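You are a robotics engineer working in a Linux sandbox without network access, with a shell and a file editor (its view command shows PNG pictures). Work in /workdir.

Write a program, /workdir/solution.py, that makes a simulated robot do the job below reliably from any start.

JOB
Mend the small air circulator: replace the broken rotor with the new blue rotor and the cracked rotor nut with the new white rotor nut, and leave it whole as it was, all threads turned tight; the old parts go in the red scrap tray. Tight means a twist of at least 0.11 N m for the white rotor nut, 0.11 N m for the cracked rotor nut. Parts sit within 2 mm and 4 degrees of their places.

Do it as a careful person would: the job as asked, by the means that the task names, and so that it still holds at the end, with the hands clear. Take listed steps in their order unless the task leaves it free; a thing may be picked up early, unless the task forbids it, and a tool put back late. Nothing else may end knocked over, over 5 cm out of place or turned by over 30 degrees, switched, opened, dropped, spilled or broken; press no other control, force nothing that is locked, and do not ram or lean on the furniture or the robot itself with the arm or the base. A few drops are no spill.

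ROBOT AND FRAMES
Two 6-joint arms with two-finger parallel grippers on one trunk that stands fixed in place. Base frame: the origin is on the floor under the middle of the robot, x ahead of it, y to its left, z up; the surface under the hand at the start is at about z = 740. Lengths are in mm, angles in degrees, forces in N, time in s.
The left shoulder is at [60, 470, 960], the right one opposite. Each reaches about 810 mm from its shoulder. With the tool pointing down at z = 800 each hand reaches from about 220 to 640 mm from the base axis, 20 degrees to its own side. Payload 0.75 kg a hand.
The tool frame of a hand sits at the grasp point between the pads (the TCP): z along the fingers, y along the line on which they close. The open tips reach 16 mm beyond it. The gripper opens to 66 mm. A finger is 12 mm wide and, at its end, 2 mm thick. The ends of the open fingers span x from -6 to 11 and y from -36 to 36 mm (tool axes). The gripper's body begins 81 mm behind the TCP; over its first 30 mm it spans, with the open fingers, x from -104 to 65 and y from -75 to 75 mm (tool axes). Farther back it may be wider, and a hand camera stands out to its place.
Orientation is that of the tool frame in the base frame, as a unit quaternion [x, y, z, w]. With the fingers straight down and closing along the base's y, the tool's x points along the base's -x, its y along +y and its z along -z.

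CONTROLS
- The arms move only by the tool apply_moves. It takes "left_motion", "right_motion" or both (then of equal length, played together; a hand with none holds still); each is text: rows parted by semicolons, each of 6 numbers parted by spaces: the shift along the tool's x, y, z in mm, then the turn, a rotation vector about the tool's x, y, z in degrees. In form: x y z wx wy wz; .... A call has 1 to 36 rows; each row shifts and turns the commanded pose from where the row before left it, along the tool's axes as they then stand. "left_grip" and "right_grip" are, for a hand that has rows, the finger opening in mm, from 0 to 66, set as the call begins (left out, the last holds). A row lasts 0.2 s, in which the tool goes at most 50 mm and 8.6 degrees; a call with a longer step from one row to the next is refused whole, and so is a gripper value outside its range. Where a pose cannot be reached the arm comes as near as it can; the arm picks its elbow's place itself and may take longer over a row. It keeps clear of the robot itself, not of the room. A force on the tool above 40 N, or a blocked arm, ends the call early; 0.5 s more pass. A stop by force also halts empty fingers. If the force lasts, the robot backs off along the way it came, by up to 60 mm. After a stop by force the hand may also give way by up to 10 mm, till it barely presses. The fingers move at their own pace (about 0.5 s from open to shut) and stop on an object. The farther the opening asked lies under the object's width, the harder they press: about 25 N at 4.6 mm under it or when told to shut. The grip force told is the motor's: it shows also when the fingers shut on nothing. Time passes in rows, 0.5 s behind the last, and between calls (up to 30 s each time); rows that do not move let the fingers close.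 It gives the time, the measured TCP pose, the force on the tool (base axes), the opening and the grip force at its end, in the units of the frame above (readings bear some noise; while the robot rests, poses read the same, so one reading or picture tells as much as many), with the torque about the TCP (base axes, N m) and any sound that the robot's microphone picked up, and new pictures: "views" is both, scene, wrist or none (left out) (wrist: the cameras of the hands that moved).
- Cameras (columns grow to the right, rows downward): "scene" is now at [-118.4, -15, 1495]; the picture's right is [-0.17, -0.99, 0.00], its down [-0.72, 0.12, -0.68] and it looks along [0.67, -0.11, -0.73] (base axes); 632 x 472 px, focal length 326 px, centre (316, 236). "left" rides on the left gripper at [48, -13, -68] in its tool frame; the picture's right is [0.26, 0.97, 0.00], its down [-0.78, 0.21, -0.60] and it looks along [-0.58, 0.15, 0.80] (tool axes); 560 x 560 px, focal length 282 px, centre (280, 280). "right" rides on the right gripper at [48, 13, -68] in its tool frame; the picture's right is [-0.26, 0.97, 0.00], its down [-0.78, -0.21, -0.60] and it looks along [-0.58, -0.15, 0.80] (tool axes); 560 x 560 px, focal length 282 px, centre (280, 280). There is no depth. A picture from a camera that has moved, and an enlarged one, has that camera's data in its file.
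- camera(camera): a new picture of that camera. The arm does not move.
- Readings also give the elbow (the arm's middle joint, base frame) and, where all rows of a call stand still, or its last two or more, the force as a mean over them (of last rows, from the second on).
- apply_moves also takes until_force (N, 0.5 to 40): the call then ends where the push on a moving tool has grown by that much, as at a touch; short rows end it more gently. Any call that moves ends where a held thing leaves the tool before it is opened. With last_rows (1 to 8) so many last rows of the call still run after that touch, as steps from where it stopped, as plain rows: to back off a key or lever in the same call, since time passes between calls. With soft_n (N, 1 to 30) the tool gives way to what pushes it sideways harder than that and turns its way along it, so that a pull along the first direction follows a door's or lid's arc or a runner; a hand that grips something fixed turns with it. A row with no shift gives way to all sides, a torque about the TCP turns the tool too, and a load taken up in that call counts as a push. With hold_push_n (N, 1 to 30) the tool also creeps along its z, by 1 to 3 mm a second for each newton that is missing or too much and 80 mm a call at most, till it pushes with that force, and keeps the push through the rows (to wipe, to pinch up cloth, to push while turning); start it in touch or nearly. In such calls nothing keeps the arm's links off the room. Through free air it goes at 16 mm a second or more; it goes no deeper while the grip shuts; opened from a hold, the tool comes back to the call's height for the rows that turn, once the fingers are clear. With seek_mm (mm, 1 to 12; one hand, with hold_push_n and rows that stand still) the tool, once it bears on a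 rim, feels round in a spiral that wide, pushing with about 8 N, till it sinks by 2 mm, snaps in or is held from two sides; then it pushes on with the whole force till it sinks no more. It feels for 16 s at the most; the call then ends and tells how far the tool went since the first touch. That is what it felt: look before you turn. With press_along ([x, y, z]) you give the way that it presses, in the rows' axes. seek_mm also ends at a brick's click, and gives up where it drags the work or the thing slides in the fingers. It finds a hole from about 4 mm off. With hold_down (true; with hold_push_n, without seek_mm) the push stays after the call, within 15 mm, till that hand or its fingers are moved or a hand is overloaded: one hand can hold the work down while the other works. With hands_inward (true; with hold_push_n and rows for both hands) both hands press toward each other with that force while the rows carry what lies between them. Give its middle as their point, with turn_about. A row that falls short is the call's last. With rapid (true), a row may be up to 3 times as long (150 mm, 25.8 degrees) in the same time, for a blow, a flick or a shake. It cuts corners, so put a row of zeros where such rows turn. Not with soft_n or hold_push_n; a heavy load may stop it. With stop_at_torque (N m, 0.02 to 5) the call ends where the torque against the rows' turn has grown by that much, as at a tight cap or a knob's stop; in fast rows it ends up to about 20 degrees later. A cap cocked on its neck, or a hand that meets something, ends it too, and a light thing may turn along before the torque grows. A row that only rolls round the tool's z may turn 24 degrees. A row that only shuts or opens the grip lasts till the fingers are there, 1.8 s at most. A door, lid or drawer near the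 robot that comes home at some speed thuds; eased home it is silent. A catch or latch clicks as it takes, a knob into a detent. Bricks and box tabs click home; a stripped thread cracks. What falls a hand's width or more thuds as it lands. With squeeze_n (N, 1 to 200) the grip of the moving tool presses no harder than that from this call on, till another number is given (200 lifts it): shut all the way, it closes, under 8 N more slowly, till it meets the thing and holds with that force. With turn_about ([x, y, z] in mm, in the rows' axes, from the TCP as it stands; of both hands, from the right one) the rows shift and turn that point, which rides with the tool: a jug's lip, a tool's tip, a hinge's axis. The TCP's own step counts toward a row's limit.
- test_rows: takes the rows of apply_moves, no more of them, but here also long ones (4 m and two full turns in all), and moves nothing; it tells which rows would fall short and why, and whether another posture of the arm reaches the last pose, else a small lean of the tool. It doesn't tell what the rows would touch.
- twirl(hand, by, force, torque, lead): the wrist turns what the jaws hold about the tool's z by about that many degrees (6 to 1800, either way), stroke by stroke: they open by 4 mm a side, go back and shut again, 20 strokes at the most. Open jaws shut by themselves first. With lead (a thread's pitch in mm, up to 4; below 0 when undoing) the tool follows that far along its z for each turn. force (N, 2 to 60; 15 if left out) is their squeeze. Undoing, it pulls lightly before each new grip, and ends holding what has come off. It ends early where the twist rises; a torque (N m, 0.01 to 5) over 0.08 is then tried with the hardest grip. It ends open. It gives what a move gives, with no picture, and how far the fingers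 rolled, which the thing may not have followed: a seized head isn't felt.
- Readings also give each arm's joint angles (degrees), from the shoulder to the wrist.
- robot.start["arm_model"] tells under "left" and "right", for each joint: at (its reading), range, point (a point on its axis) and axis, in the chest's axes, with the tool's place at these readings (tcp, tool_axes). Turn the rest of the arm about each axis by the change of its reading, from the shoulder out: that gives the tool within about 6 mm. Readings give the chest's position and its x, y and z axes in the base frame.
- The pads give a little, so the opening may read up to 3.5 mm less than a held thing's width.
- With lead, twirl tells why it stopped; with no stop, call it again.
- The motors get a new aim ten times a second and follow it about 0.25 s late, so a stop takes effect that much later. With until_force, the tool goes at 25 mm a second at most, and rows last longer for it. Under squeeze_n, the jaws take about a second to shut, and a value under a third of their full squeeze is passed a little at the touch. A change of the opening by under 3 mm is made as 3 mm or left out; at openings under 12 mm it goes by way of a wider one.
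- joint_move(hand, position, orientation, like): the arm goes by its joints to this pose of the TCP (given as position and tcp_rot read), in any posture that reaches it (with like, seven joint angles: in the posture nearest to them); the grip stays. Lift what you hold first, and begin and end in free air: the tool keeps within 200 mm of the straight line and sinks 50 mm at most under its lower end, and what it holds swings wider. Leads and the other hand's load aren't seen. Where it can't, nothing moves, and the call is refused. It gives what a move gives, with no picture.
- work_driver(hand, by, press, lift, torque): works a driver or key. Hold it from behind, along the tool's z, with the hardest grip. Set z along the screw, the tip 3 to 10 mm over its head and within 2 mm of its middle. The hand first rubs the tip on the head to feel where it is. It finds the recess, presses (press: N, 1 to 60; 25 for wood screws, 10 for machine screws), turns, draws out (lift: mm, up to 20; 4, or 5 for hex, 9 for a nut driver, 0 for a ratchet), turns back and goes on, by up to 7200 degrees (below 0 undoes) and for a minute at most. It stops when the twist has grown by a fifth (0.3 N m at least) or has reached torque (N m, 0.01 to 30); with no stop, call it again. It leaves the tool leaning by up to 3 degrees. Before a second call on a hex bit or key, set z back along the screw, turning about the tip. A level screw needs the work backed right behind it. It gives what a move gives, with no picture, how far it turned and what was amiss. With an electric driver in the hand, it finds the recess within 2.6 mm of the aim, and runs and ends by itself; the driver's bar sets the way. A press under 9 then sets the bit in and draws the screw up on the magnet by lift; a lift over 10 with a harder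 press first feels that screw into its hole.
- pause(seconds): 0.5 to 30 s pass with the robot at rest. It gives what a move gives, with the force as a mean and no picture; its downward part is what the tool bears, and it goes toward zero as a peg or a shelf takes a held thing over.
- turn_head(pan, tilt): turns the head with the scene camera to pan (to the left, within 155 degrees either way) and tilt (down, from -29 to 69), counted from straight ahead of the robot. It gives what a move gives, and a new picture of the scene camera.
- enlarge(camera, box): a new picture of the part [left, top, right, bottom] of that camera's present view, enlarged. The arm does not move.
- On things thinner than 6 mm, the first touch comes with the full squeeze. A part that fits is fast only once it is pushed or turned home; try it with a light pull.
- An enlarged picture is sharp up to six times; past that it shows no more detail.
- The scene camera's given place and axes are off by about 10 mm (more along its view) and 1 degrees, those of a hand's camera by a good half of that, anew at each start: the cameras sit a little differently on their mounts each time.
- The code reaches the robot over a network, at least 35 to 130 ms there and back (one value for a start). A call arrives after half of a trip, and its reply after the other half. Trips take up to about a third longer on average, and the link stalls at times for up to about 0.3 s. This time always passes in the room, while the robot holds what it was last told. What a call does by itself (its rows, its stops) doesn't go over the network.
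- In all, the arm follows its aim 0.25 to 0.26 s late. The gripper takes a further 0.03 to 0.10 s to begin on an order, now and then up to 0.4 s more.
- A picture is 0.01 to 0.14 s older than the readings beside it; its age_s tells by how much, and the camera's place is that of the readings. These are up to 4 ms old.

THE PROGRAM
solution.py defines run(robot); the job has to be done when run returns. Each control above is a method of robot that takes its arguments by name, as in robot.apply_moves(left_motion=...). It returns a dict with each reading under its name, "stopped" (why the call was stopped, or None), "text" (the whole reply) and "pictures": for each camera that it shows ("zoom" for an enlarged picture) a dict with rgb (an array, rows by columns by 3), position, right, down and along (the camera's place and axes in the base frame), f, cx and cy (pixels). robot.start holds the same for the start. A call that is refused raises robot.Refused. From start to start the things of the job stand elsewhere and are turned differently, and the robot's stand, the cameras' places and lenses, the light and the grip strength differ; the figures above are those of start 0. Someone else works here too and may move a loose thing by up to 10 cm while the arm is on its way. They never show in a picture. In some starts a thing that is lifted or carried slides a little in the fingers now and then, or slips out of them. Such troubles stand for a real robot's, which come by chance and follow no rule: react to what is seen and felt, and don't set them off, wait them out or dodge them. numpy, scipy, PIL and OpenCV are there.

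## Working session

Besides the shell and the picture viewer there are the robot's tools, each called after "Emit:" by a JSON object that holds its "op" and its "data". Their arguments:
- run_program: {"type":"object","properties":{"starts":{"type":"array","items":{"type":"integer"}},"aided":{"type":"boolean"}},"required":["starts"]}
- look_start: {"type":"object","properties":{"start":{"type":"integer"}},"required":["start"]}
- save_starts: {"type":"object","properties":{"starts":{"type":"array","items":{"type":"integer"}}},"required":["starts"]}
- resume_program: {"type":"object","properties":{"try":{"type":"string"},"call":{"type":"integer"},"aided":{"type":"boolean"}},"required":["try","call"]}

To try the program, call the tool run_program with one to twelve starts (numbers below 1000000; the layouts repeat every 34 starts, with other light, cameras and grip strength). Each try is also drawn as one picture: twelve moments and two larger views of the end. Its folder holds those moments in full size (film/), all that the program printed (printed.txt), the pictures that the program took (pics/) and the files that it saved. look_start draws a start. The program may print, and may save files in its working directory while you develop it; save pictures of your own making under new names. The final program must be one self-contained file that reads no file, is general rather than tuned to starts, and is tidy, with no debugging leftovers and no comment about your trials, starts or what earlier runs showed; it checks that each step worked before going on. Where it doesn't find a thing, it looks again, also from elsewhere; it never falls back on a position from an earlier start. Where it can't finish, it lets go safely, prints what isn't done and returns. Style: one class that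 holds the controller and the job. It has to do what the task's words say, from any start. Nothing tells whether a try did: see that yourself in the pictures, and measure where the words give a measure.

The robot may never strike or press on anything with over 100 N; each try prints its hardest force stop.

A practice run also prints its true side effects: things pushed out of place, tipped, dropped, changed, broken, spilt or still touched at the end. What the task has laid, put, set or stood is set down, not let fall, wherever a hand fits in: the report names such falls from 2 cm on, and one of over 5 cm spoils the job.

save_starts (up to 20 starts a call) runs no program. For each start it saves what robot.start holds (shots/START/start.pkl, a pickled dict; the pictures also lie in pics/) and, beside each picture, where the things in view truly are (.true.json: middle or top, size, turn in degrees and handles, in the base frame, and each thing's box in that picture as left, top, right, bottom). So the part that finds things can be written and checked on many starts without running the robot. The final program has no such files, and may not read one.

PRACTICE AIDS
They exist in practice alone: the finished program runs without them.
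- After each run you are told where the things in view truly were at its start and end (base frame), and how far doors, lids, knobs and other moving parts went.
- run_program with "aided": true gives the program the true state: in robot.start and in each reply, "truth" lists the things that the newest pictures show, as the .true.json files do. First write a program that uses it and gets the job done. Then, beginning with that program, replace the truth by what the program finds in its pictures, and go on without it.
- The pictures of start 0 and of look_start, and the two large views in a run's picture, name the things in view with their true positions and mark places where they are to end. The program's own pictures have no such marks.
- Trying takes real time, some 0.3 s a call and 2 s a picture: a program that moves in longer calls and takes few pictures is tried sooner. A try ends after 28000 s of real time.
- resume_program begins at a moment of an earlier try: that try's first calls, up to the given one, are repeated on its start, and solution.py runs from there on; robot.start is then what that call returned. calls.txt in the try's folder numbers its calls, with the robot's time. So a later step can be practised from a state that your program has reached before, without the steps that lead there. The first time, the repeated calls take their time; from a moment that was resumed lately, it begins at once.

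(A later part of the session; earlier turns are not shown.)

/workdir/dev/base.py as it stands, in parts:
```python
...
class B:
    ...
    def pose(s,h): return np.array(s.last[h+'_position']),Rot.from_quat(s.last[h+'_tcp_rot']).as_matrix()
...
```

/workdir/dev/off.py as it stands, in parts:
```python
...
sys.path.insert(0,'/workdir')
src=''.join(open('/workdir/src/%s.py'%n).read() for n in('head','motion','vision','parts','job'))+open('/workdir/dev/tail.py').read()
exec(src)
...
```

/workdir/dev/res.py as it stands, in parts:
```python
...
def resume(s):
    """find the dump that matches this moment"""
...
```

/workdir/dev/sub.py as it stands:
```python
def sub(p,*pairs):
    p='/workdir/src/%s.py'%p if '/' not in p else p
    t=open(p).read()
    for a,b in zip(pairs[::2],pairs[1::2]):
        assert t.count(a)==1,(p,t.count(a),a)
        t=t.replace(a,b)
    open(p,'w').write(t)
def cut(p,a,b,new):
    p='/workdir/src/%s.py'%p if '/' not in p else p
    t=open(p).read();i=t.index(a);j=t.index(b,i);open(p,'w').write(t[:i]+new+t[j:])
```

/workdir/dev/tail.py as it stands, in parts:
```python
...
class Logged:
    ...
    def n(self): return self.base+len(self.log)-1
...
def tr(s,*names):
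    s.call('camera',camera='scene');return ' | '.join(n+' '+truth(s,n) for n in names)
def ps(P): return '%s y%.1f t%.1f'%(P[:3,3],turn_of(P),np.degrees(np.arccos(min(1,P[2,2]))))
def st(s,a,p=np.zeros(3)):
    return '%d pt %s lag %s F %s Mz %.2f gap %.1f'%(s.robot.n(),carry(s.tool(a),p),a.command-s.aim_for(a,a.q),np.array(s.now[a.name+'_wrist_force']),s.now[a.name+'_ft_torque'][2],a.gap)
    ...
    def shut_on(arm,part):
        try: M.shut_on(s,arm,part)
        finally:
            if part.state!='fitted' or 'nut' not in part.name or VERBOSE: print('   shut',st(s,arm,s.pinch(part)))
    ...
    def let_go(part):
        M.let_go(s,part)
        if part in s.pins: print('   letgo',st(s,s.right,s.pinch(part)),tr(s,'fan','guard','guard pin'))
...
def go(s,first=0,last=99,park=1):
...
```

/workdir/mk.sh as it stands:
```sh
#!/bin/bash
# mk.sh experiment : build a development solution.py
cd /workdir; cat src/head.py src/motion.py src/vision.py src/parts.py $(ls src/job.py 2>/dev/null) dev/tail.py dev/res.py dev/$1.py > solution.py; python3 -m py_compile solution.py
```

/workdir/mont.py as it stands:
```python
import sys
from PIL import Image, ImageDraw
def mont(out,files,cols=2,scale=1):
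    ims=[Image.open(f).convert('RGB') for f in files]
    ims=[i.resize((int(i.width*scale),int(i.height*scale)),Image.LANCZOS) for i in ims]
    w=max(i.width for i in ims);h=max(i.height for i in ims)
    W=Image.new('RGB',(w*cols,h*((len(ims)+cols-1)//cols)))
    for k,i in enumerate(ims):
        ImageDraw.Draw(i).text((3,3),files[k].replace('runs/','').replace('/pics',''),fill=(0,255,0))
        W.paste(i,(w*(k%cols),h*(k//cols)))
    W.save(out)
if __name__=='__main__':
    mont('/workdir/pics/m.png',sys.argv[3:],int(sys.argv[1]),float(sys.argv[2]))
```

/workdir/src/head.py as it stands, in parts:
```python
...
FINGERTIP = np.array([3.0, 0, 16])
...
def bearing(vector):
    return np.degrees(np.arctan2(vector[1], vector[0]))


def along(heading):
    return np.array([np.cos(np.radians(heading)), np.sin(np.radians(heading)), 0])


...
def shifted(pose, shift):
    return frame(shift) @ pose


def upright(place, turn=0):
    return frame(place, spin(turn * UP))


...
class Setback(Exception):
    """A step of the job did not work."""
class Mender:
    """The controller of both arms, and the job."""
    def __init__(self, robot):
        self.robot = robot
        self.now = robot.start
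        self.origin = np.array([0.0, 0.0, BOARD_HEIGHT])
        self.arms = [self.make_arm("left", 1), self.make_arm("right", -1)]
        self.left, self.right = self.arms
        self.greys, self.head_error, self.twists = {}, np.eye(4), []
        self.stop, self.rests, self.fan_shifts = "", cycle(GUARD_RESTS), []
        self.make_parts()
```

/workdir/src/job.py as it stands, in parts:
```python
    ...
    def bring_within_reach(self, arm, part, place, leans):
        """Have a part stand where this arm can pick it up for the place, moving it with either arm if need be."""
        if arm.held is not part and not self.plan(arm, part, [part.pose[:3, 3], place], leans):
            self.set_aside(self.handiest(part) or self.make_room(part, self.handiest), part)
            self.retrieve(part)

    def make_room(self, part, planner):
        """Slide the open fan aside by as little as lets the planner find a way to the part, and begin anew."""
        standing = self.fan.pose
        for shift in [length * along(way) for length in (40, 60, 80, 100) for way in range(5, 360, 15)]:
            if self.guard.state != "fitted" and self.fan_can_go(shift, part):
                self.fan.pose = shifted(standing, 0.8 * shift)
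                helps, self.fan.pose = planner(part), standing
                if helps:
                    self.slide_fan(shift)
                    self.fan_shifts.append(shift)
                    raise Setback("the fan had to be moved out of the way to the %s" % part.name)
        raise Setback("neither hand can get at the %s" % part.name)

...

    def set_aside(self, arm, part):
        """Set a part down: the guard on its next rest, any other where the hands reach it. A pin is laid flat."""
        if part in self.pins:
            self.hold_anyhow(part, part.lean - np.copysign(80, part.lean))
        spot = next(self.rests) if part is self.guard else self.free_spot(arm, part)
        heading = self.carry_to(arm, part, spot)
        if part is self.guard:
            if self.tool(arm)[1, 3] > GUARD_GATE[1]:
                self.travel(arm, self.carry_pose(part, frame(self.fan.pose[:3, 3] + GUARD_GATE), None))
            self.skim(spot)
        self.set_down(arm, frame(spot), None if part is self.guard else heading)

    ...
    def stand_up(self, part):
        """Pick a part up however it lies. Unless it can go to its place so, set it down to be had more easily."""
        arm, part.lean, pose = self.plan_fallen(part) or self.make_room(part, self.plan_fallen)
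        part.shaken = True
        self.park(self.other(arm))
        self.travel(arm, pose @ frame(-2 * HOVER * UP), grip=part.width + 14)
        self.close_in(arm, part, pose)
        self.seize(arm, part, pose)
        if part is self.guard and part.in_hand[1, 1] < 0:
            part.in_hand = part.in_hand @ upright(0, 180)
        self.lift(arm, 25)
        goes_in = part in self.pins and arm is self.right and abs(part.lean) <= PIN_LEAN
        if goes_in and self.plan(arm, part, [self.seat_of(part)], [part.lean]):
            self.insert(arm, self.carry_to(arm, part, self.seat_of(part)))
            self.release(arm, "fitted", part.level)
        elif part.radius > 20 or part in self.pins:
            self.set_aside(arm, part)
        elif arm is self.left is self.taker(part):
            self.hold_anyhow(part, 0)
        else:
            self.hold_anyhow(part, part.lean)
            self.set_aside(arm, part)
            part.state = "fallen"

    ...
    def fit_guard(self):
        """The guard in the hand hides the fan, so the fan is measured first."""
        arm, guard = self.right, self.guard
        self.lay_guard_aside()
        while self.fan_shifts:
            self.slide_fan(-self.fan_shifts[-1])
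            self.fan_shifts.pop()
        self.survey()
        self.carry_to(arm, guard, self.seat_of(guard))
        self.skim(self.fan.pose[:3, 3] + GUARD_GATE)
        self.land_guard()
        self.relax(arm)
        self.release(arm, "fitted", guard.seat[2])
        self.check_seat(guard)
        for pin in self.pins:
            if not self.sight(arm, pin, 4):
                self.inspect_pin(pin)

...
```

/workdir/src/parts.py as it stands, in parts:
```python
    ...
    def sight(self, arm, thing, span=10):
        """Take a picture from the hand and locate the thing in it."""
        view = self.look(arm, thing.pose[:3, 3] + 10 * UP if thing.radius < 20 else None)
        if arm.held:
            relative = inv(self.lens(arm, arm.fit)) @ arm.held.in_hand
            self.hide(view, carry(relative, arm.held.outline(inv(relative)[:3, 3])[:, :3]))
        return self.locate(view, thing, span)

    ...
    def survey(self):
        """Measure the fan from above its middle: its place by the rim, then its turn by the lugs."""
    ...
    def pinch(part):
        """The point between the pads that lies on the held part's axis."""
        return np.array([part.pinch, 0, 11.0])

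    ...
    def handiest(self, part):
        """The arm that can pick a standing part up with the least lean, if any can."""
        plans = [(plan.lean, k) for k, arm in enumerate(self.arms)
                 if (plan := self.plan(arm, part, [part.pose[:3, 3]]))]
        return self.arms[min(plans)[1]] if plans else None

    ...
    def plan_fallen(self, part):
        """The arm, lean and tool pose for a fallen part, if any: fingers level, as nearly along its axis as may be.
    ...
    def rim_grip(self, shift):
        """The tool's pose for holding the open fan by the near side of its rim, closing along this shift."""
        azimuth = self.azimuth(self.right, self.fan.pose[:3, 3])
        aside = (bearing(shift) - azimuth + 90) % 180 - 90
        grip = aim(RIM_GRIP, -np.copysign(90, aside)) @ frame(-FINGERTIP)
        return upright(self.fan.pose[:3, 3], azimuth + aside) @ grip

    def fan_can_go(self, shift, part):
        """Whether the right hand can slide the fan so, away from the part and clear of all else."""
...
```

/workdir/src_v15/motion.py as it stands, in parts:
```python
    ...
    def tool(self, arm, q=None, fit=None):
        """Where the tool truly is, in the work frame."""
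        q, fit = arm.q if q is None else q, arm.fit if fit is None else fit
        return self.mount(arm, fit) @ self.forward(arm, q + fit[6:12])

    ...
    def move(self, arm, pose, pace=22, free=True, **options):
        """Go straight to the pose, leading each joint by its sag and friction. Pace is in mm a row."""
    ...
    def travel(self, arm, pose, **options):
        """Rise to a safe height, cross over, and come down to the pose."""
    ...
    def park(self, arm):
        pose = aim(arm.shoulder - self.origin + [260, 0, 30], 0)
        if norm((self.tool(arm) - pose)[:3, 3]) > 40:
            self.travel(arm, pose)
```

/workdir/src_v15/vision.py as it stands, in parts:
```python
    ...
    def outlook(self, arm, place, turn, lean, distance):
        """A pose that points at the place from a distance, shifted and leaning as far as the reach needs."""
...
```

```bash
cd /workdir && python3 - <<'E'
exec(open('/workdir/dev/sub.py').read())
sub('head','self.fan_shifts = ','self.fan_places = ')
cut('job','    def make_room(self','    def set_aside(self','''    def way_to(self, part, planner):
        """What the planner gives for a part, after the open fan has been slid out of the way if need be."""
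        standing = self.fan.pose
        if not planner(part) and self.guard.state != "fitted" and part.pose[2, 3] < 30:
            for shift in [length * along(way) for length in (40, 60, 80, 100) for way in range(5, 360, 15)]:
                if self.fan_can_go(shift, part):
                    self.fan.pose = shifted(standing, 0.8 * shift)
                    helps, self.fan.pose = planner(part), standing
                    if helps:
                        self.fan_places.append(standing[:3, 3])
                        self.slide_fan(standing[:3, 3] + shift)
                        break
        way = planner(part)
        if not way:
            raise Setback("neither hand can get at the %s" % part.name)
        return way

    def slide_fan(self, place):
        """Slide the open fan on its board by its rim, till it is seen near the place."""
        arm = self.right
        for _ in range(3):
            self.survey()
            shift = (place - self.fan.pose[:3, 3]) * [1, 1, 0]
            if norm(shift) < 18:
                return
            self.travel(arm, self.rim_grip(shift), grip=self.rim.width + 14)
            self.shut_on(arm, self.rim)
            self.move(arm, shifted(self.tool(arm), shift), pace=5, free=False)
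            self.fan.pose = shifted(self.fan.pose, shift)
            self.let_go(self.rim)
        raise Setback("the fan doesn't slide on its board")

''')
sub('job',
'self.handiest(part) or self.make_room(part, self.handiest)','self.way_to(part, self.handiest)',
'self.plan_fallen(part) or self.make_room(part, self.plan_fallen)','self.way_to(part, self.plan_fallen)',
'''        while self.fan_shifts:
            self.slide_fan(-self.fan_shifts[-1])
            self.fan_shifts.pop()
''','''        while self.fan_places:
            self.slide_fan(self.fan_places[-1])
            self.fan_places.pop()
''')
E
cat dev/d1.py dev/d2.py; cat sum.sh f.sh k.sh
```

```text
def dropper(s,plan):
    """plan: {(part name, nth carry): path length} -- open the fingers there"""
    st=dict(held=None,path=0,count={})
    def play(arm,commands,grip=None,**o):
        p=arm.held
        if p is not st['held'] and (p or not s.other(arm).held):
            st.update(held=p,path=0)
            if p: st['count'][p.name]=st['count'].get(p.name,0)+1
        key=p and (p.name,st['count'][p.name])
        if key in plan and grip is None:
            P=np.array([s.forward(arm,q)[:3,3] for q in [arm.command,*commands]]);d=st['path']+np.cumsum(norm(np.diff(P,axis=0),axis=1));st['path']=d[-1]
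            if d[-1]>plan[key] and len(commands)>3:
                k=int((d<=plan.pop(key)).sum())+1;Mender.play(s,arm,commands[:k],**o)
                print('  DROP',s.robot.n(),p.name,ps(s.tool(arm)@p.in_hand))
                Mender.play(s,arm,commands[k:k+1] or commands[-1:],grip=p.width+6);Mender.play(s,arm,[arm.command],grip=0)
        return Mender.play(s,arm,commands,grip,**o)
    s.play=play
    def recover():
        st['r']=st.get('r',0)+1;dump(s,'s0_r%d_%02d'%(st['r'],s.stepno));Mender.recover(s)
    s.recover=recover
def main(s):
    k=resume(s);rng=np.random.default_rng(int(abs(sum(s.now['left_position']))*10)+SEED)
    plan={} if k and not REDROP else {key:rng.uniform(*r) for key,r in DROPS.items()}
    print('drops',plan);dropper(s,plan);s.stepno=k
    if getattr(s,'mid',0): Mender.recover(s)
    go(s,k,LAST)
SEED=0;REDROP=False;LAST=99;VERBOSE=False
DROPS={('cracked rotor nut',1):(20,500),('broken rotor',1):(20,650),('blue rotor',1):(10,500),('white rotor nut',1):(10,450),('guard',2):(10,650)}
def dropper(s,plan):
    """plan: {(part name, nth carry): path length} -- open the fingers there"""
    st=dict(held=None,path=0,count={})
    def play(arm,commands,grip=None,**o):
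        p=arm.held
        if s.robot.n()>CAP: raise Exception('cap')
        if p is not st['held'] and (p or not s.other(arm).held):
            st.update(held=p,path=0)
            if p: st['count'][p.name]=st['count'].get(p.name,0)+1
        key=p and (p.name,s.stepno)
        if key in plan and grip is None:
            P=np.array([s.forward(arm,q)[:3,3] for q in [arm.command,*commands]]);d=st['path']+np.cumsum(norm(np.diff(P,axis=0),axis=1));st['path']=d[-1]
            if d[-1]>plan[key] and len(commands)>3:
                k=int((d<=plan.pop(key)).sum())+1;Mender.play(s,arm,commands[:k],**o)
                print('  DROP',s.robot.n(),p.name,ps(s.tool(arm)@p.in_hand))
                Mender.play(s,arm,commands[k:k+1] or commands[-1:],grip=p.width+6);Mender.play(s,arm,[arm.command],grip=0)
        return Mender.play(s,arm,commands,grip,**o)
    s.play=play
    def recover():
        st['r']=st.get('r',0)+1;dump(s,'s0_r%d_%02d'%(st['r'],s.stepno));Mender.recover(s)
    s.recover=recover
def main(s):
    k=resume(s);rng=np.random.default_rng(int(abs(sum(s.now['left_position']))*10)+SEED)
    plan={} if k and not REDROP else {key:rng.uniform(*r) for key,r in DROPS.items()}
    print('drops',plan);dropper(s,plan);s.stepno=k
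    if getattr(s,'mid',0): Mender.recover(s)
    for j in (0,1,6,7):
        if j>=k and go(s,j,j+1,0): break
CAP=800;SEED=2;REDROP=False;VERBOSE=False
DROPS={('guard',1):(30,400),('guard',6):(200,600)}
#!/bin/bash
# sum.sh batch : one line per trouble
for d in /workdir/runs/$1_*; do echo "=== ${d##*/} $(grep '^##' $d/out.txt | tail -1) $(grep '^== dump' $d/out.txt | tail -1 | cut -d' ' -f3-)"; awk '/^##/{k=$2} /^While|STOP|GAVE|Error|LOSE|NOLOC|NOHOLD|thud|crack[^e]/{print "  ["k"]",$0}' $d/out.txt | sed 's/  */ /g; s/\[ /[/g' | cut -c1-${2:-150} | head -${3:-14}; done
#!/bin/bash
# f.sh run from to [width]
echo "=== $1"; sed 's/lag \[[^]]*\]//; s/  */ /g; s/\[ /[/g; s/\(\.[0-9]\)[0-9]\{5,\}/\1/g' /workdir/runs/$1/out.txt | awk "/^## $2 /{p=1} /^## $3 /{p=0} p" | cut -c1-${4:-170}
#!/bin/bash
for r in "${@:3}"; do ./h.sh $1_start$r 105 200 | grep -v NOHOLD | sed 's/planfallen /\t/; s/ room.*//; s/examine //; s/ T \[.*//; s/tool tilt /T/; s/ n[0-9]* z0 [0-9]* at//; s/ -*0\. \]/]/g' | tr '\n' '~' | sed 's/~\t/ /g' | tr '~' '\n' | head -$2; done
```

```bash
cd /workdir && cat > dev/d3.py <<'E'
def crowd(s,part,r):
    """slide the fan up to the part and pretend that the part was moved there"""
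    c=s.fan.pose[:3,3].copy();p=part.pose[:3,3].copy();best=None
    for way in range(0,360,5):
        e=p+r*along(way);sh=(e-c)*[1,1,0]
        far=SimpleNamespace(**vars(part));keep=part.pose;part.pose=upright(c-sh)
        good=norm(sh)>20 and s.fan_can_go(sh,part);part.pose=keep
        if good and (e-p)@sh<0 and (best is None or norm(sh)<norm(best)): best=sh
    print('  CROWD',part.name,best)
    if best is None: return
    s.fan_places.append(c);s.slide_fan(c+best);print('  CROWDED',ps(s.fan.pose),tr(s,'fan',part.name))
    part.pose=shifted(part.pose,65*along(bearing(p-s.fan.pose[:3,3])+25))
def main(s):
    k=resume(s)
    def slide_fan(place):
        a=s.fan.pose
        try: Mender.slide_fan(s,place)
        finally: print('  SLIDE',s.robot.n(),ps(a),'to',place,'got',ps(s.fan.pose))
    s.slide_fan=slide_fan
    if go(s,k,5,0): return
    if k<=5 and not s.fan_places:
        s.park(s.left);s.travel(s.right,s.outlook(s.right,s.new_nut.pose[:3,3],0,0,160),grip=66);s.sight(s.right,s.new_nut,30)
        crowd(s,s.new_nut,78)
    go(s,max(k,5),99)
VERBOSE=False
E
./mk.sh d3
```

```text
(no output)
```

Emit:
{"op": "run_program", "data": {"starts": [323,340,341,345,348,350,352,356,360,363,368,370], "aided": true}}

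```text
start 323: the program ran to its end; ended at 721 s after 425 calls; force stops 0; side effects: sf body is still touched; picture: runs/097_start323/film.png
truly, at the start (base frame, mm): blue rotor middle [570.0, -11.0, 763.0], turned -90.0 degrees; front guard middle [520.0, -185.0, 864.0], turned -90.0 degrees; white rotor nut middle [387.0, -115.0, 758.0], turned 53.0 degrees; guard pin middle [520.0, -277.0, 854.0], turned -90.0 degrees; broken rotor middle [513.0, -188.0, 835.0], turned -90.0 degrees; red scrap tray top [500.0, 169.0, 753.0], turned -90.0 degrees; red scrap tray middle [500.0, 169.0, 760.0], turned -90.0 degrees; fan parts board middle [500.0, -120.0, 750.0], turned -90.0 degrees; small fan body middle [520.0, -185.0, 804.0], turned -90.0 degrees
truly, at the end (base frame, mm): blue rotor middle [518.0, -187.0, 835.0], turned -142.0 degrees; front guard middle [501.0, -605.0, 761.0], turned -90.0 degrees; white rotor nut middle [387.0, -115.0, 758.0], turned 53.0 degrees; guard pin middle [502.0, -513.0, 752.0], turned -89.0 degrees; broken rotor middle [525.0, 159.0, 767.0], turned -41.0 degrees; cracked rotor nut middle [422.0, 165.0, 762.0], turned 7.0 degrees; red scrap tray top [500.0, 169.0, 753.0], turned -90.0 degrees; small fan body middle [520.0, -185.0, 804.0], turned -90.0 degrees; fan parts board middle [500.0, -120.0, 750.0], turned -90.0 degrees; red scrap tray middle [500.0, 169.0, 760.0], turned -90.0 degrees; small air circulator leaflet middle [823.0, -194.0, 873.0], turned -98.0 degrees

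start 340: the program ran to its end; ended at 651 s after 397 calls; force stops 0; side effects: none; picture: runs/097_start340/film.png
truly, at the start (base frame, mm): blue rotor middle [520.0, -61.0, 763.0], turned -90.0 degrees; front guard middle [470.0, -235.0, 864.0], turned -90.0 degrees; white rotor nut middle [326.0, -233.0, 758.0], turned 18.0 degrees; guard pin middle [470.0, -143.0, 854.0], turned -90.0 degrees; guard pin middle [470.0, -327.0, 854.0], turned -90.0 degrees; broken rotor middle [463.0, -238.0, 835.0], turned -90.0 degrees; cracked rotor nut middle [470.0, -235.0, 858.0], turned -90.0 degrees; red scrap tray top [450.0, 119.0, 753.0], turned -90.0 degrees; red scrap tray middle [450.0, 119.0, 760.0], turned -90.0 degrees; small fan body middle [470.0, -235.0, 804.0], turned -90.0 degrees; fan parts board middle [450.0, -170.0, 750.0], turned -90.0 degrees; small air circulator leaflet middle [754.0, -249.0, 873.0], turned -91.0 degrees
truly, at the end (base frame, mm): blue rotor middle [469.0, -239.0, 835.0], turned -103.0 degrees; front guard middle [450.0, -655.0, 761.0], turned -90.0 degrees; white rotor nut middle [326.0, -233.0, 758.0], turned 18.0 degrees; guard pin middle [451.0, -748.0, 752.0], turned -120.0 degrees; broken rotor middle [473.0, 110.0, 767.0], turned -38.0 degrees; cracked rotor nut middle [375.0, 114.0, 762.0], turned 11.0 degrees; red scrap tray top [450.0, 119.0, 753.0], turned -90.0 degrees; small fan body middle [470.0, -236.0, 804.0], turned -91.0 degrees; fan parts board middle [450.0, -170.0, 750.0], turned -90.0 degrees; small air circulator leaflet middle [754.0, -249.0, 873.0], turned -91.0 degrees; red scrap tray middle [450.0, 119.0, 760.0], turned -90.0 degrees

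start 341: the program ran to its end; ended at 639 s after 385 calls; force stops 0; side effects: sf body is still touched; picture: runs/097_start341/film.png
truly, at the start (base frame, mm): blue rotor middle [470.0, 89.0, 763.0], turned -90.0 degrees; front guard middle [420.0, -85.0, 864.0], turned -90.0 degrees; white rotor nut middle [379.0, -235.0, 758.0], turned -95.0 degrees; guard pin middle [420.0, 7.0, 854.0], turned -90.0 degrees; guard pin middle [420.0, -177.0, 854.0], turned -90.0 degrees; broken rotor middle [413.0, -88.0, 835.0], turned -90.0 degrees; cracked rotor nut middle [420.0, -85.0, 858.0], turned -90.0 degrees; red scrap tray top [400.0, 269.0, 753.0], turned -90.0 degrees; small fan body middle [420.0, -85.0, 804.0], turned -90.0 degrees; fan parts board middle [400.0, -20.0, 750.0], turned -90.0 degrees; red scrap tray middle [400.0, 269.0, 760.0], turned -90.0 degrees
truly, at the end (base frame, mm): blue rotor middle [419.0, -88.0, 835.0], turned -103.0 degrees; front guard middle [401.0, -506.0, 761.0], turned -90.0 degrees; white rotor nut middle [379.0, -235.0, 758.0], turned -95.0 degrees; guard pin middle [400.0, -413.0, 752.0], turned -101.0 degrees; broken rotor middle [424.0, 264.0, 767.0], turned -93.0 degrees; cracked rotor nut middle [326.0, 266.0, 762.0], turned 27.0 degrees; red scrap tray top [400.0, 269.0, 753.0], turned -90.0 degrees; small fan body middle [420.0, -85.0, 804.0], turned -89.0 degrees; fan parts board middle [400.0, -20.0, 750.0], turned -90.0 degrees; small air circulator leaflet middle [699.0, -115.0, 873.0], turned -93.0 degrees; red scrap tray middle [400.0, 269.0, 760.0], turned -90.0 degrees

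start 345: the program ran to its end; ended at 736 s after 449 calls; force stops 0; side effects: sf body is still touched; picture: runs/097_start345/film.png
truly, at the start (base frame, mm): blue rotor middle [520.0, 39.0, 763.0], turned -90.0 degrees; front guard middle [470.0, -135.0, 864.0], turned -90.0 degrees; white rotor nut middle [303.0, -200.0, 758.0], turned 144.0 degrees; guard pin middle [470.0, -43.0, 854.0], turned -90.0 degrees; guard pin middle [470.0, -227.0, 854.0], turned -90.0 degrees; broken rotor middle [463.0, -138.0, 835.0], turned -90.0 degrees; cracked rotor nut middle [470.0, -135.0, 858.0], turned -90.0 degrees; red scrap tray top [450.0, 219.0, 753.0], turned -90.0 degrees; fan parts board middle [450.0, -70.0, 750.0], turned -90.0 degrees; red scrap tray middle [450.0, 219.0, 760.0], turned -90.0 degrees; small fan body middle [470.0, -135.0, 804.0], turned -90.0 degrees
truly, at the end (base frame, mm): blue rotor middle [469.0, -136.0, 835.0], turned -132.0 degrees; front guard middle [452.0, -553.0, 761.0], turned -90.0 degrees; white rotor nut middle [303.0, -200.0, 758.0], turned 144.0 degrees; broken rotor middle [475.0, 209.0, 767.0], turned -37.0 degrees; cracked rotor nut middle [375.0, 217.0, 762.0], turned 18.0 degrees; red scrap tray top [450.0, 219.0, 753.0], turned -90.0 degrees; small fan body middle [471.0, -134.0, 804.0], turned -91.0 degrees; fan parts board middle [450.0, -70.0, 750.0], turned -90.0 degrees; small air circulator leaflet middle [751.0, -91.0, 873.0], turned -91.0 degrees; red scrap tray middle [450.0, 219.0, 760.0], turned -90.0 degrees

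start 348: the program ran to its end; ended at 738 s after 425 calls; force stops 0; side effects: sf body is still touched; picture: runs/097_start348/film.png
truly, at the start (base frame, mm): blue rotor middle [520.0, 39.0, 763.0], turned -90.0 degrees; front guard middle [470.0, -135.0, 864.0], turned -90.0 degrees; white rotor nut middle [382.0, 6.0, 758.0], turned 24.0 degrees; guard pin middle [470.0, -43.0, 854.0], turned -90.0 degrees; guard pin middle [470.0, -227.0, 854.0], turned -90.0 degrees; broken rotor middle [463.0, -138.0, 835.0], turned -90.0 degrees; cracked rotor nut middle [470.0, -135.0, 858.0], turned -90.0 degrees; red scrap tray top [450.0, 219.0, 753.0], turned -90.0 degrees; small fan body middle [470.0, -135.0, 804.0], turned -90.0 degrees; fan parts board middle [450.0, -70.0, 750.0], turned -90.0 degrees; red scrap tray middle [450.0, 219.0, 760.0], turned -90.0 degrees; small air circulator leaflet middle [731.0, -146.0, 873.0], turned -91.0 degrees
truly, at the end (base frame, mm): blue rotor middle [468.0, -138.0, 835.0], turned -131.0 degrees; front guard middle [451.0, -555.0, 761.0], turned -90.0 degrees; white rotor nut middle [382.0, 6.0, 758.0], turned 24.0 degrees; guard pin middle [451.0, -463.0, 752.0], turned -89.0 degrees; broken rotor middle [477.0, 206.0, 767.0], turned -37.0 degrees; cracked rotor nut middle [377.0, 216.0, 762.0], turned 17.0 degrees; red scrap tray top [450.0, 219.0, 753.0], turned -90.0 degrees; small fan body middle [470.0, -135.0, 804.0], turned -90.0 degrees; fan parts board middle [450.0, -70.0, 750.0], turned -90.0 degrees; small air circulator leaflet middle [731.0, -146.0, 873.0], turned -91.0 degrees; red scrap tray middle [450.0, 219.0, 760.0], turned -90.0 degrees

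start 350: the program ran to its end; ended at 716 s after 414 calls; force stops 0; side effects: sf body is still touched; picture: runs/097_start350/film.png
truly, at the start (base frame, mm): blue rotor middle [520.0, 39.0, 763.0], turned -90.0 degrees; front guard middle [470.0, -135.0, 864.0], turned -90.0 degrees; white rotor nut middle [317.0, -222.0, 758.0], turned 149.0 degrees; guard pin middle [470.0, -43.0, 854.0], turned -90.0 degrees; guard pin middle [470.0, -227.0, 854.0], turned -90.0 degrees; broken rotor middle [463.0, -138.0, 835.0], turned -90.0 degrees; cracked rotor nut middle [470.0, -135.0, 858.0], turned -90.0 degrees; red scrap tray top [450.0, 219.0, 753.0], turned -90.0 degrees; small fan body middle [470.0, -135.0, 804.0], turned -90.0 degrees; fan parts board middle [450.0, -70.0, 750.0], turned -90.0 degrees; red scrap tray middle [450.0, 219.0, 760.0], turned -90.0 degrees
truly, at the end (base frame, mm): blue rotor middle [468.0, -138.0, 835.0], turned -132.0 degrees; front guard middle [449.0, -557.0, 761.0], turned -90.0 degrees; white rotor nut middle [317.0, -222.0, 758.0], turned 149.0 degrees; broken rotor middle [476.0, 206.0, 767.0], turned -36.0 degrees; cracked rotor nut middle [375.0, 216.0, 762.0], turned 19.0 degrees; red scrap tray top [450.0, 219.0, 753.0], turned -90.0 degrees; small fan body middle [470.0, -135.0, 804.0], turned -89.0 degrees; fan parts board middle [450.0, -70.0, 750.0], turned -90.0 degrees; red scrap tray middle [450.0, 219.0, 760.0], turned -90.0 degrees; small air circulator leaflet middle [770.0, -103.0, 873.0], turned -97.0 degrees

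start 352: the program ran to its end; ended at 694 s after 416 calls; force stops 0; side effects: sf body is still touched; picture: runs/097_start352/film.png
truly, at the start (base frame, mm): blue rotor middle [570.0, -61.0, 763.0], turned -90.0 degrees; front guard middle [520.0, -235.0, 864.0], turned -90.0 degrees; white rotor nut middle [499.0, -397.0, 758.0], turned -98.0 degrees; guard pin middle [520.0, -327.0, 854.0], turned -90.0 degrees; broken rotor middle [513.0, -238.0, 835.0], turned -90.0 degrees; cracked rotor nut middle [520.0, -235.0, 858.0], turned -90.0 degrees; red scrap tray top [500.0, 119.0, 753.0], turned -90.0 degrees; small fan body middle [520.0, -235.0, 804.0], turned -90.0 degrees; red scrap tray middle [500.0, 119.0, 760.0], turned -90.0 degrees; fan parts board middle [500.0, -170.0, 750.0], turned -90.0 degrees
truly, at the end (base frame, mm): blue rotor middle [519.0, -238.0, 835.0], turned -107.0 degrees; front guard middle [498.0, -654.0, 761.0], turned -90.0 degrees; white rotor nut middle [499.0, -397.0, 758.0], turned -98.0 degrees; guard pin middle [496.0, -561.0, 752.0], turned -82.0 degrees; broken rotor middle [528.0, 108.0, 767.0], turned -39.0 degrees; cracked rotor nut middle [424.0, 117.0, 762.0], turned 35.0 degrees; red scrap tray top [500.0, 119.0, 753.0], turned -90.0 degrees; small fan body middle [520.0, -235.0, 804.0], turned -90.0 degrees; fan parts board middle [500.0, -170.0, 750.0], turned -90.0 degrees; small air circulator leaflet middle [797.0, -272.0, 873.0], turned -95.0 degrees; red scrap tray middle [500.0, 119.0, 760.0], turned -90.0 degrees

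start 356: the program ran to its end; ended at 674 s after 402 calls; force stops 0; side effects: sf body is still touched; picture: runs/097_start356/film.png
truly, at the start (base frame, mm): blue rotor middle [520.0, 39.0, 763.0], turned -90.0 degrees; front guard middle [470.0, -135.0, 864.0], turned -90.0 degrees; white rotor nut middle [301.0, -111.0, 758.0], turned -113.0 degrees; guard pin middle [470.0, -227.0, 854.0], turned -90.0 degrees; broken rotor middle [463.0, -138.0, 835.0], turned -90.0 degrees; red scrap tray top [450.0, 219.0, 753.0], turned -90.0 degrees; red scrap tray middle [450.0, 219.0, 760.0], turned -90.0 degrees; fan parts board middle [450.0, -70.0, 750.0], turned -90.0 degrees; small fan body middle [470.0, -135.0, 804.0], turned -90.0 degrees
truly, at the end (base frame, mm): blue rotor middle [467.0, -136.0, 835.0], turned -131.0 degrees; front guard middle [450.0, -555.0, 761.0], turned -90.0 degrees; white rotor nut middle [301.0, -111.0, 758.0], turned -113.0 degrees; broken rotor middle [474.0, 208.0, 767.0], turned -37.0 degrees; cracked rotor nut middle [373.0, 215.0, 762.0], turned 18.0 degrees; red scrap tray top [450.0, 219.0, 753.0], turned -90.0 degrees; small fan body middle [470.0, -134.0, 804.0], turned -89.0 degrees; fan parts board middle [450.0, -70.0, 750.0], turned -90.0 degrees; red scrap tray middle [450.0, 219.0, 760.0], turned -90.0 degrees; small air circulator leaflet middle [770.0, -48.0, 873.0], turned -92.0 degrees

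start 360: the program ran to its end; ended at 735 s after 438 calls; force stops 0; side effects: sf body is still touched; picture: runs/097_start360/film.png
truly, at the start (base frame, mm): blue rotor middle [499.0, 98.0, 763.0], turned -90.0 degrees; front guard middle [470.0, -85.0, 864.0], turned -90.0 degrees; white rotor nut middle [335.0, -107.0, 758.0], turned -148.0 degrees; guard pin middle [470.0, 7.0, 854.0], turned -90.0 degrees; guard pin middle [470.0, -177.0, 854.0], turned -90.0 degrees; broken rotor middle [463.0, -88.0, 835.0], turned -90.0 degrees; cracked rotor nut middle [470.0, -85.0, 858.0], turned -90.0 degrees; red scrap tray top [450.0, 269.0, 753.0], turned -90.0 degrees; small fan body middle [470.0, -85.0, 804.0], turned -90.0 degrees; fan parts board middle [450.0, -20.0, 750.0], turned -90.0 degrees; red scrap tray middle [450.0, 269.0, 760.0], turned -90.0 degrees
truly, at the end (base frame, mm): blue rotor middle [473.0, -86.0, 835.0], turned -5.0 degrees; front guard middle [451.0, -506.0, 761.0], turned -90.0 degrees; white rotor nut middle [335.0, -107.0, 758.0], turned -148.0 degrees; guard pin middle [450.0, -414.0, 752.0], turned -100.0 degrees; guard pin middle [450.0, -598.0, 752.0], turned -112.0 degrees; broken rotor middle [471.0, 263.0, 767.0], turned -107.0 degrees; cracked rotor nut middle [373.0, 267.0, 762.0], turned 40.0 degrees; red scrap tray top [450.0, 269.0, 753.0], turned -90.0 degrees; small fan body middle [470.0, -86.0, 804.0], turned -90.0 degrees; fan parts board middle [450.0, -20.0, 750.0], turned -90.0 degrees; red scrap tray middle [450.0, 269.0, 760.0], turned -90.0 degrees; small air circulator leaflet middle [765.0, -8.0, 873.0], turned -100.0 degrees

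start 363: the program ran to its end; ended at 638 s after 391 calls; force stops 0; side effects: sf body is still touched; picture: runs/097_start363/film.png
truly, at the start (base frame, mm): blue rotor middle [470.0, -11.0, 763.0], turned -90.0 degrees; front guard middle [420.0, -185.0, 864.0], turned -90.0 degrees; white rotor nut middle [396.0, -319.0, 758.0], turned -69.0 degrees; guard pin middle [420.0, -277.0, 854.0], turned -90.0 degrees; broken rotor middle [413.0, -188.0, 835.0], turned -90.0 degrees; cracked rotor nut middle [420.0, -185.0, 858.0], turned -90.0 degrees; red scrap tray top [400.0, 169.0, 753.0], turned -90.0 degrees; red scrap tray middle [400.0, 169.0, 760.0], turned -90.0 degrees; fan parts board middle [400.0, -120.0, 750.0], turned -90.0 degrees; small fan body middle [420.0, -185.0, 804.0], turned -90.0 degrees; small air circulator leaflet middle [712.0, -86.0, 873.0], turned -82.0 degrees
truly, at the end (base frame, mm): blue rotor middle [420.0, -188.0, 835.0], turned -100.0 degrees; front guard middle [402.0, -605.0, 761.0], turned -90.0 degrees; white rotor nut middle [396.0, -319.0, 758.0], turned -69.0 degrees; broken rotor middle [428.0, 157.0, 767.0], turned -33.0 degrees; cracked rotor nut middle [325.0, 166.0, 762.0], turned 19.0 degrees; red scrap tray top [400.0, 169.0, 753.0], turned -90.0 degrees; small fan body middle [420.0, -185.0, 804.0], turned -90.0 degrees; fan parts board middle [400.0, -120.0, 750.0], turned -90.0 degrees; small air circulator leaflet middle [712.0, -86.0, 873.0], turned -82.0 degrees; red scrap tray middle [400.0, 169.0, 760.0], turned -90.0 degrees

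start 368: the program ran to its end; ended at 694 s after 419 calls; force stops 0; side effects: sf body is still touched; picture: runs/097_start368/film.png
truly, at the start (base frame, mm): blue rotor middle [520.0, 89.0, 763.0], turned -90.0 degrees; front guard middle [470.0, -85.0, 864.0], turned -90.0 degrees; white rotor nut middle [483.0, -222.0, 758.0], turned -46.0 degrees; guard pin middle [470.0, 7.0, 854.0], turned -90.0 degrees; guard pin middle [470.0, -177.0, 854.0], turned -90.0 degrees; broken rotor middle [463.0, -88.0, 835.0], turned -90.0 degrees; red scrap tray top [450.0, 269.0, 753.0], turned -90.0 degrees; small fan body middle [470.0, -85.0, 804.0], turned -90.0 degrees; fan parts board middle [450.0, -20.0, 750.0], turned -90.0 degrees; red scrap tray middle [450.0, 269.0, 760.0], turned -90.0 degrees; small air circulator leaflet middle [758.0, -16.0, 873.0], turned -87.0 degrees
truly, at the end (base frame, mm): blue rotor middle [468.0, -83.0, 835.0], turned 123.0 degrees; front guard middle [450.0, -504.0, 761.0], turned -90.0 degrees; white rotor nut middle [483.0, -222.0, 758.0], turned -46.0 degrees; guard pin middle [451.0, -412.0, 752.0], turned -102.0 degrees; broken rotor middle [482.0, 265.0, 767.0], turned 69.0 degrees; cracked rotor nut middle [372.0, 264.0, 762.0], turned 38.0 degrees; red scrap tray top [450.0, 269.0, 753.0], turned -90.0 degrees; small fan body middle [470.0, -86.0, 804.0], turned -90.0 degrees; fan parts board middle [450.0, -20.0, 750.0], turned -90.0 degrees; small air circulator leaflet middle [758.0, -16.0, 873.0], turned -87.0 degrees; red scrap tray middle [450.0, 269.0, 760.0], turned -90.0 degrees

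start 370: the program ran to its end; ended at 768 s after 480 calls; force stops 0; side effects: sf body is still touched; picture: runs/097_start370/film.png
truly, at the start (base frame, mm): blue rotor middle [568.0, -2.0, 763.0], turned -4.0 degrees; front guard middle [570.0, -185.0, 864.0], turned -90.0 degrees; white rotor nut middle [586.0, -320.0, 758.0], turned 122.0 degrees; guard pin middle [570.0, -93.0, 854.0], turned -90.0 degrees; broken rotor middle [563.0, -188.0, 835.0], turned -90.0 degrees; red scrap tray top [550.0, 169.0, 753.0], turned -90.0 degrees; red scrap tray middle [550.0, 169.0, 760.0], turned -90.0 degrees; fan parts board middle [550.0, -120.0, 750.0], turned -90.0 degrees; small fan body middle [570.0, -185.0, 804.0], turned -90.0 degrees
truly, at the end (base frame, mm): blue rotor middle [572.0, -189.0, 835.0], turned -53.0 degrees; front guard middle [550.0, -604.0, 761.0], turned -90.0 degrees; white rotor nut middle [586.0, -320.0, 758.0], turned 122.0 degrees; guard pin middle [549.0, -512.0, 753.0], turned -123.0 degrees; broken rotor middle [574.0, 157.0, 767.0], turned -39.0 degrees; cracked rotor nut middle [475.0, 164.0, 762.0], turned 2.0 degrees; red scrap tray top [550.0, 169.0, 753.0], turned -90.0 degrees; small fan body middle [570.0, -186.0, 804.0], turned -90.0 degrees; fan parts board middle [550.0, -120.0, 750.0], turned -90.0 degrees; small air circulator leaflet middle [851.0, -75.0, 873.0], turned -90.0 degrees; red scrap tray middle [550.0, 169.0, 760.0], turned -90.0 degrees
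```

```bash
cd /workdir && tail -22 runs/097_start341/out.txt | cut -c1-200; for d in runs/097_*; do echo $d $(grep -h 'CROWD' $d/out.txt) $(grep '== dump s05' $d/out.txt); done; ./sum.sh 097 | grep -v ===
```

```text
    main(s)
    ~~~~^^^
  File "solution.py", line 2281, in main
    crowd(s,s.new_nut,78)
    ~~~~~^^^^^^^^^^^^^^^^
  File "solution.py", line 2269, in crowd
    s.fan_places.append(c);s.slide_fan(c+best);print('  CROWDED',ps(s.fan.pose),tr(s,'fan',part.name))
                           ~~~~~~~~~~~^^^^^^^^
  File "solution.py", line 2275, in slide_fan
    try: Mender.slide_fan(s,place)
         ~~~~~~~~~~~~~~~~^^^^^^^^^
  File "solution.py", line 1564, in slide_fan
    self.shut_on(arm, self.rim)
    ~~~~~~~~~~~~^^^^^^^^^^^^^^^
  File "solution.py", line 2167, in shut_on
    if part.state!='fitted' or 'nut' not in part.name or VERBOSE: print('   shut',st(s,arm,s.pinch(part)))
                                                                                           ~~~~~~~^^^^^^
  File "solution.py", line 1188, in pinch
    return np.array([part.pinch, 0, 11.0])
                     ^^^^^^^^^^
AttributeError: 'types.SimpleNamespace' object has no attribute 'pinch'. Did you mean: 'pitch'?
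real time 652 cpu 13
runs/097_start323 CROWD white rotor nut [-64.8 31.2 0. ] s.fan_places.append(c);s.slide_fan(c+best);print(' CROWDED',ps(s.fan.pose),tr(s,'fan',part.name)) == dump s05 call 415 t 704.2
runs/097_start340 CROWD white rotor nut [-66. 2.8 -0. ] s.fan_places.append(c);s.slide_fan(c+best);print(' CROWDED',ps(s.fan.pose),tr(s,'fan',part.name)) == dump s05 call 386 t 632.4
runs/097_start341 CROWD white rotor nut [-27.8 -72.8 0. ] s.fan_places.append(c);s.slide_fan(c+best);print(' CROWDED',ps(s.fan.pose),tr(s,'fan',part.name)) == dump s05 call 375 t 623.3
runs/097_start345 CROWD white rotor nut [-93.7 -38.7 0. ] s.fan_places.append(c);s.slide_fan(c+best);print(' CROWDED',ps(s.fan.pose),tr(s,'fan',part.name)) == dump s05 call 439 t 715.7
runs/097_start348 CROWD white rotor nut [-48.1 74.5 0. ] s.fan_places.append(c);s.slide_fan(c+best);print(' CROWDED',ps(s.fan.pose),tr(s,'fan',part.name)) == dump s05 call 415 t 720.3
runs/097_start350 CROWD white rotor nut [-85.2 -47.4 -0. ] s.fan_places.append(c);s.slide_fan(c+best);print(' CROWDED',ps(s.fan.pose),tr(s,'fan',part.name)) == dump s05 call 404 t 694.5
runs/097_start352 CROWD white rotor nut [-34. -85.4 -0. ] s.fan_places.append(c);s.slide_fan(c+best);print(' CROWDED',ps(s.fan.pose),tr(s,'fan',part.name)) == dump s05 call 406 t 679.6
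runs/097_start356 CROWD white rotor nut [-91.6 10.8 0. ] s.fan_places.append(c);s.slide_fan(c+best);print(' CROWDED',ps(s.fan.pose),tr(s,'fan',part.name)) == dump s05 call 392 t 656.0
runs/097_start360 CROWD white rotor nut [-57.7 -7.5 0. ] s.fan_places.append(c);s.slide_fan(c+best);print(' CROWDED',ps(s.fan.pose),tr(s,'fan',part.name)) == dump s05 call 428 t 716.1
runs/097_start363 CROWD white rotor nut [ 25.9 -74.9 -0. ] s.fan_places.append(c);s.slide_fan(c+best);print(' CROWDED',ps(s.fan.pose),tr(s,'fan',part.name)) == dump s05 call 381 t 623.1
runs/097_start368 CROWD white rotor nut [ 20.4 -58.5 0. ] s.fan_places.append(c);s.slide_fan(c+best);print(' CROWDED',ps(s.fan.pose),tr(s,'fan',part.name)) == dump s05 call 409 t 679.5
runs/097_start370 CROWD white rotor nut [-23.9 -66.7 0. ] s.fan_places.append(c);s.slide_fan(c+best);print(' CROWDED',ps(s.fan.pose),tr(s,'fan',part.name)) == dump s05 call 470 t 753.3
 [4] AttributeError: 'types.SimpleNamespace' object has no attribute 'pinch'. Did you mean: 'pitch'?
 [4] AttributeError: 'types.SimpleNamespace' object has no attribute 'pinch'. Did you mean: 'pitch'?
 [4] AttributeError: 'types.SimpleNamespace' object has no attribute 'pinch'. Did you mean: 'pitch'?
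 [2] 181 NOLOC fan's rim h22 s0.54 o0 [0.2 0.1 -0.3] y-0.1 t0.1 T [0, 0, 0] y0 t0
 [2] 195 NOLOC fan's rim h24 s0.53 o0 [0.2 0.5 0. ] y-0.1 t0.2 T [0, 0, 0] y0 t0
 [2] 196 NOLOC fan's rim h24 s0.53 o0 [0.2 0.5 0. ] y-0.1 t0.2 T [0, 0, 0] y0 t0
 [2] While putting the cracked rotor nut in the tray: the fan's rim isn't seen where it should be.
 [2] 230 NOLOC fan's rim h19 s0.50 o0 [0.3 0.3 -0.1] y-0.3 t0.1 T [0, 0, 0] y0 t0
 [2] 231 NOLOC fan's rim h19 s0.50 o0 [0.3 0.3 -0.1] y-0.3 t0.1 T [0, 0, 0] y0 t0
 [2] While putting the cracked rotor nut in the tray: the fan's rim isn't seen where it should be.
 [4] AttributeError: 'types.SimpleNamespace' object has no attribute 'pinch'. Did you mean: 'pitch'?
 [4] AttributeError: 'types.SimpleNamespace' object has no attribute 'pinch'. Did you mean: 'pitch'?
 [4] AttributeError: 'types.SimpleNamespace' object has no attribute 'pinch'. Did you mean: 'pitch'?
 [2] While putting the cracked rotor nut in the tray: the fingers didn't close on the cracked rotor nut.
 [4] AttributeError: 'types.SimpleNamespace' object has no attribute 'pinch'. Did you mean: 'pitch'?
 [4] AttributeError: 'types.SimpleNamespace' object has no attribute 'pinch'. Did you mean: 'pitch'?
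 [4] 357 NOLOC blue rotor h18 s0.14 o4 [-153.1 118.8 0.2] y8.9 t0.1 T [-95, 94, 0] y8 t0
 [4] While fitting the blue rotor: the blue rotor isn't where it was seen.
 [4] AttributeError: 'types.SimpleNamespace' object has no attribute 'pinch'. Did you mean: 'pitch'?
 [4] AttributeError: 'types.SimpleNamespace' object has no attribute 'pinch'. Did you mean: 'pitch'?
 [4] AttributeError: 'types.SimpleNamespace' object has no attribute 'pinch'. Did you mean: 'pitch'?
 [4] AttributeError: 'types.SimpleNamespace' object has no attribute 'pinch'. Did you mean: 'pitch'?
```

```bash
cd /workdir && python3 - <<'E'
exec(open('/workdir/dev/sub.py').read())
sub('/workdir/dev/tail.py',"print('   shut',st(s,arm,s.pinch(part)))","print('   shut',st(s,arm,FINGERTIP if part is s.rim else s.pinch(part)))")
E
./mk.sh d3; python3 mont.py 3 0.9 runs/097_start345/o_181*.jpg runs/097_start345/o_230*.jpg runs/095_start317/o_522*.jpg
```

```text
(no output)
```

View /workdir/pics/m.png

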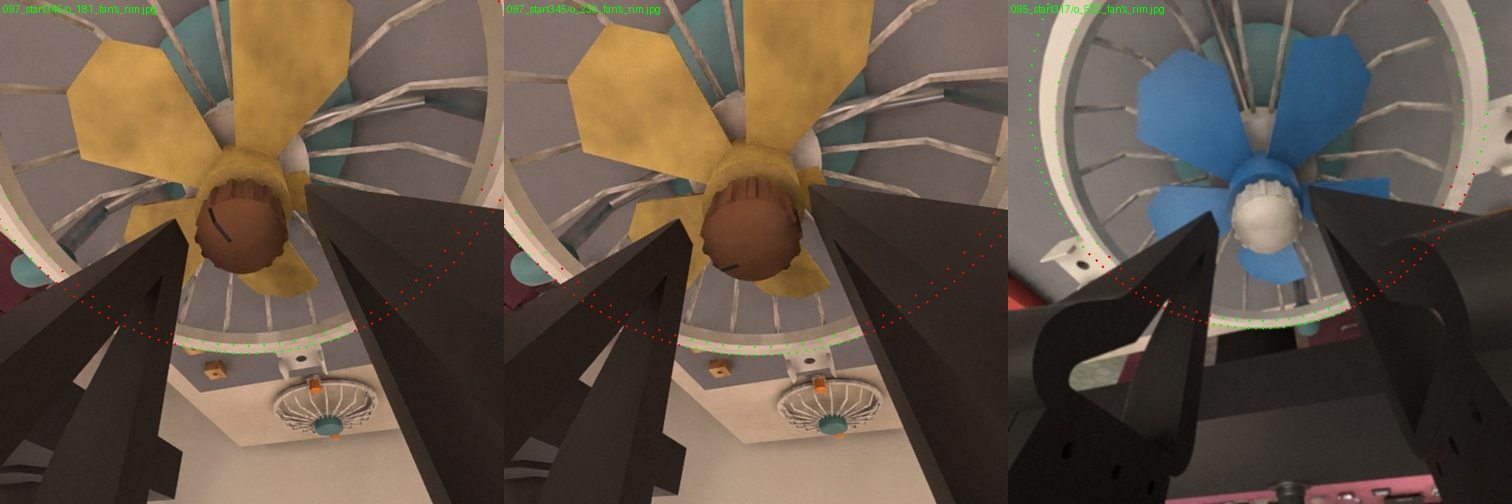

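Emit:
{"op": "resume_program", "data": {"try": "097_start341", "call": 375, "aided": true}}

```text
start 341: the program ran to its end; ended at 899 s after 148 calls; force stops 0; side effects: sf body was pushed out of place; sf body is still touched; picture: runs/098_start341/film.png
truly, at the start (base frame, mm): blue rotor middle [470.0, 89.0, 763.0], turned -90.0 degrees; front guard middle [420.0, -85.0, 864.0], turned -90.0 degrees; white rotor nut middle [379.0, -235.0, 758.0], turned -95.0 degrees; guard pin middle [420.0, 7.0, 854.0], turned -90.0 degrees; guard pin middle [420.0, -177.0, 854.0], turned -90.0 degrees; broken rotor middle [413.0, -88.0, 835.0], turned -90.0 degrees; cracked rotor nut middle [420.0, -85.0, 858.0], turned -90.0 degrees; red scrap tray top [400.0, 269.0, 753.0], turned -90.0 degrees; small fan body middle [420.0, -85.0, 804.0], turned -90.0 degrees; fan parts board middle [400.0, -20.0, 750.0], turned -90.0 degrees; red scrap tray middle [400.0, 269.0, 760.0], turned -90.0 degrees
truly, at the end (base frame, mm): blue rotor middle [386.0, -149.0, 835.0], turned -99.0 degrees; front guard middle [401.0, -506.0, 761.0], turned -90.0 degrees; white rotor nut middle [380.0, -235.0, 758.0], turned -95.0 degrees; guard pin middle [400.0, -413.0, 752.0], turned -101.0 degrees; guard pin middle [402.0, -598.0, 753.0], turned -102.0 degrees; broken rotor middle [424.0, 264.0, 767.0], turned -93.0 degrees; cracked rotor nut middle [327.0, 266.0, 762.0], turned 27.0 degrees; red scrap tray top [400.0, 269.0, 753.0], turned -90.0 degrees; small fan body middle [387.0, -146.0, 804.0], turned -86.0 degrees; fan parts board middle [400.0, -20.0, 750.0], turned -90.0 degrees; red scrap tray middle [400.0, 269.0, 760.0], turned -90.0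 degrees; small air circulator leaflet middle [699.0, -115.0, 873.0], turned -93.0 degrees
```

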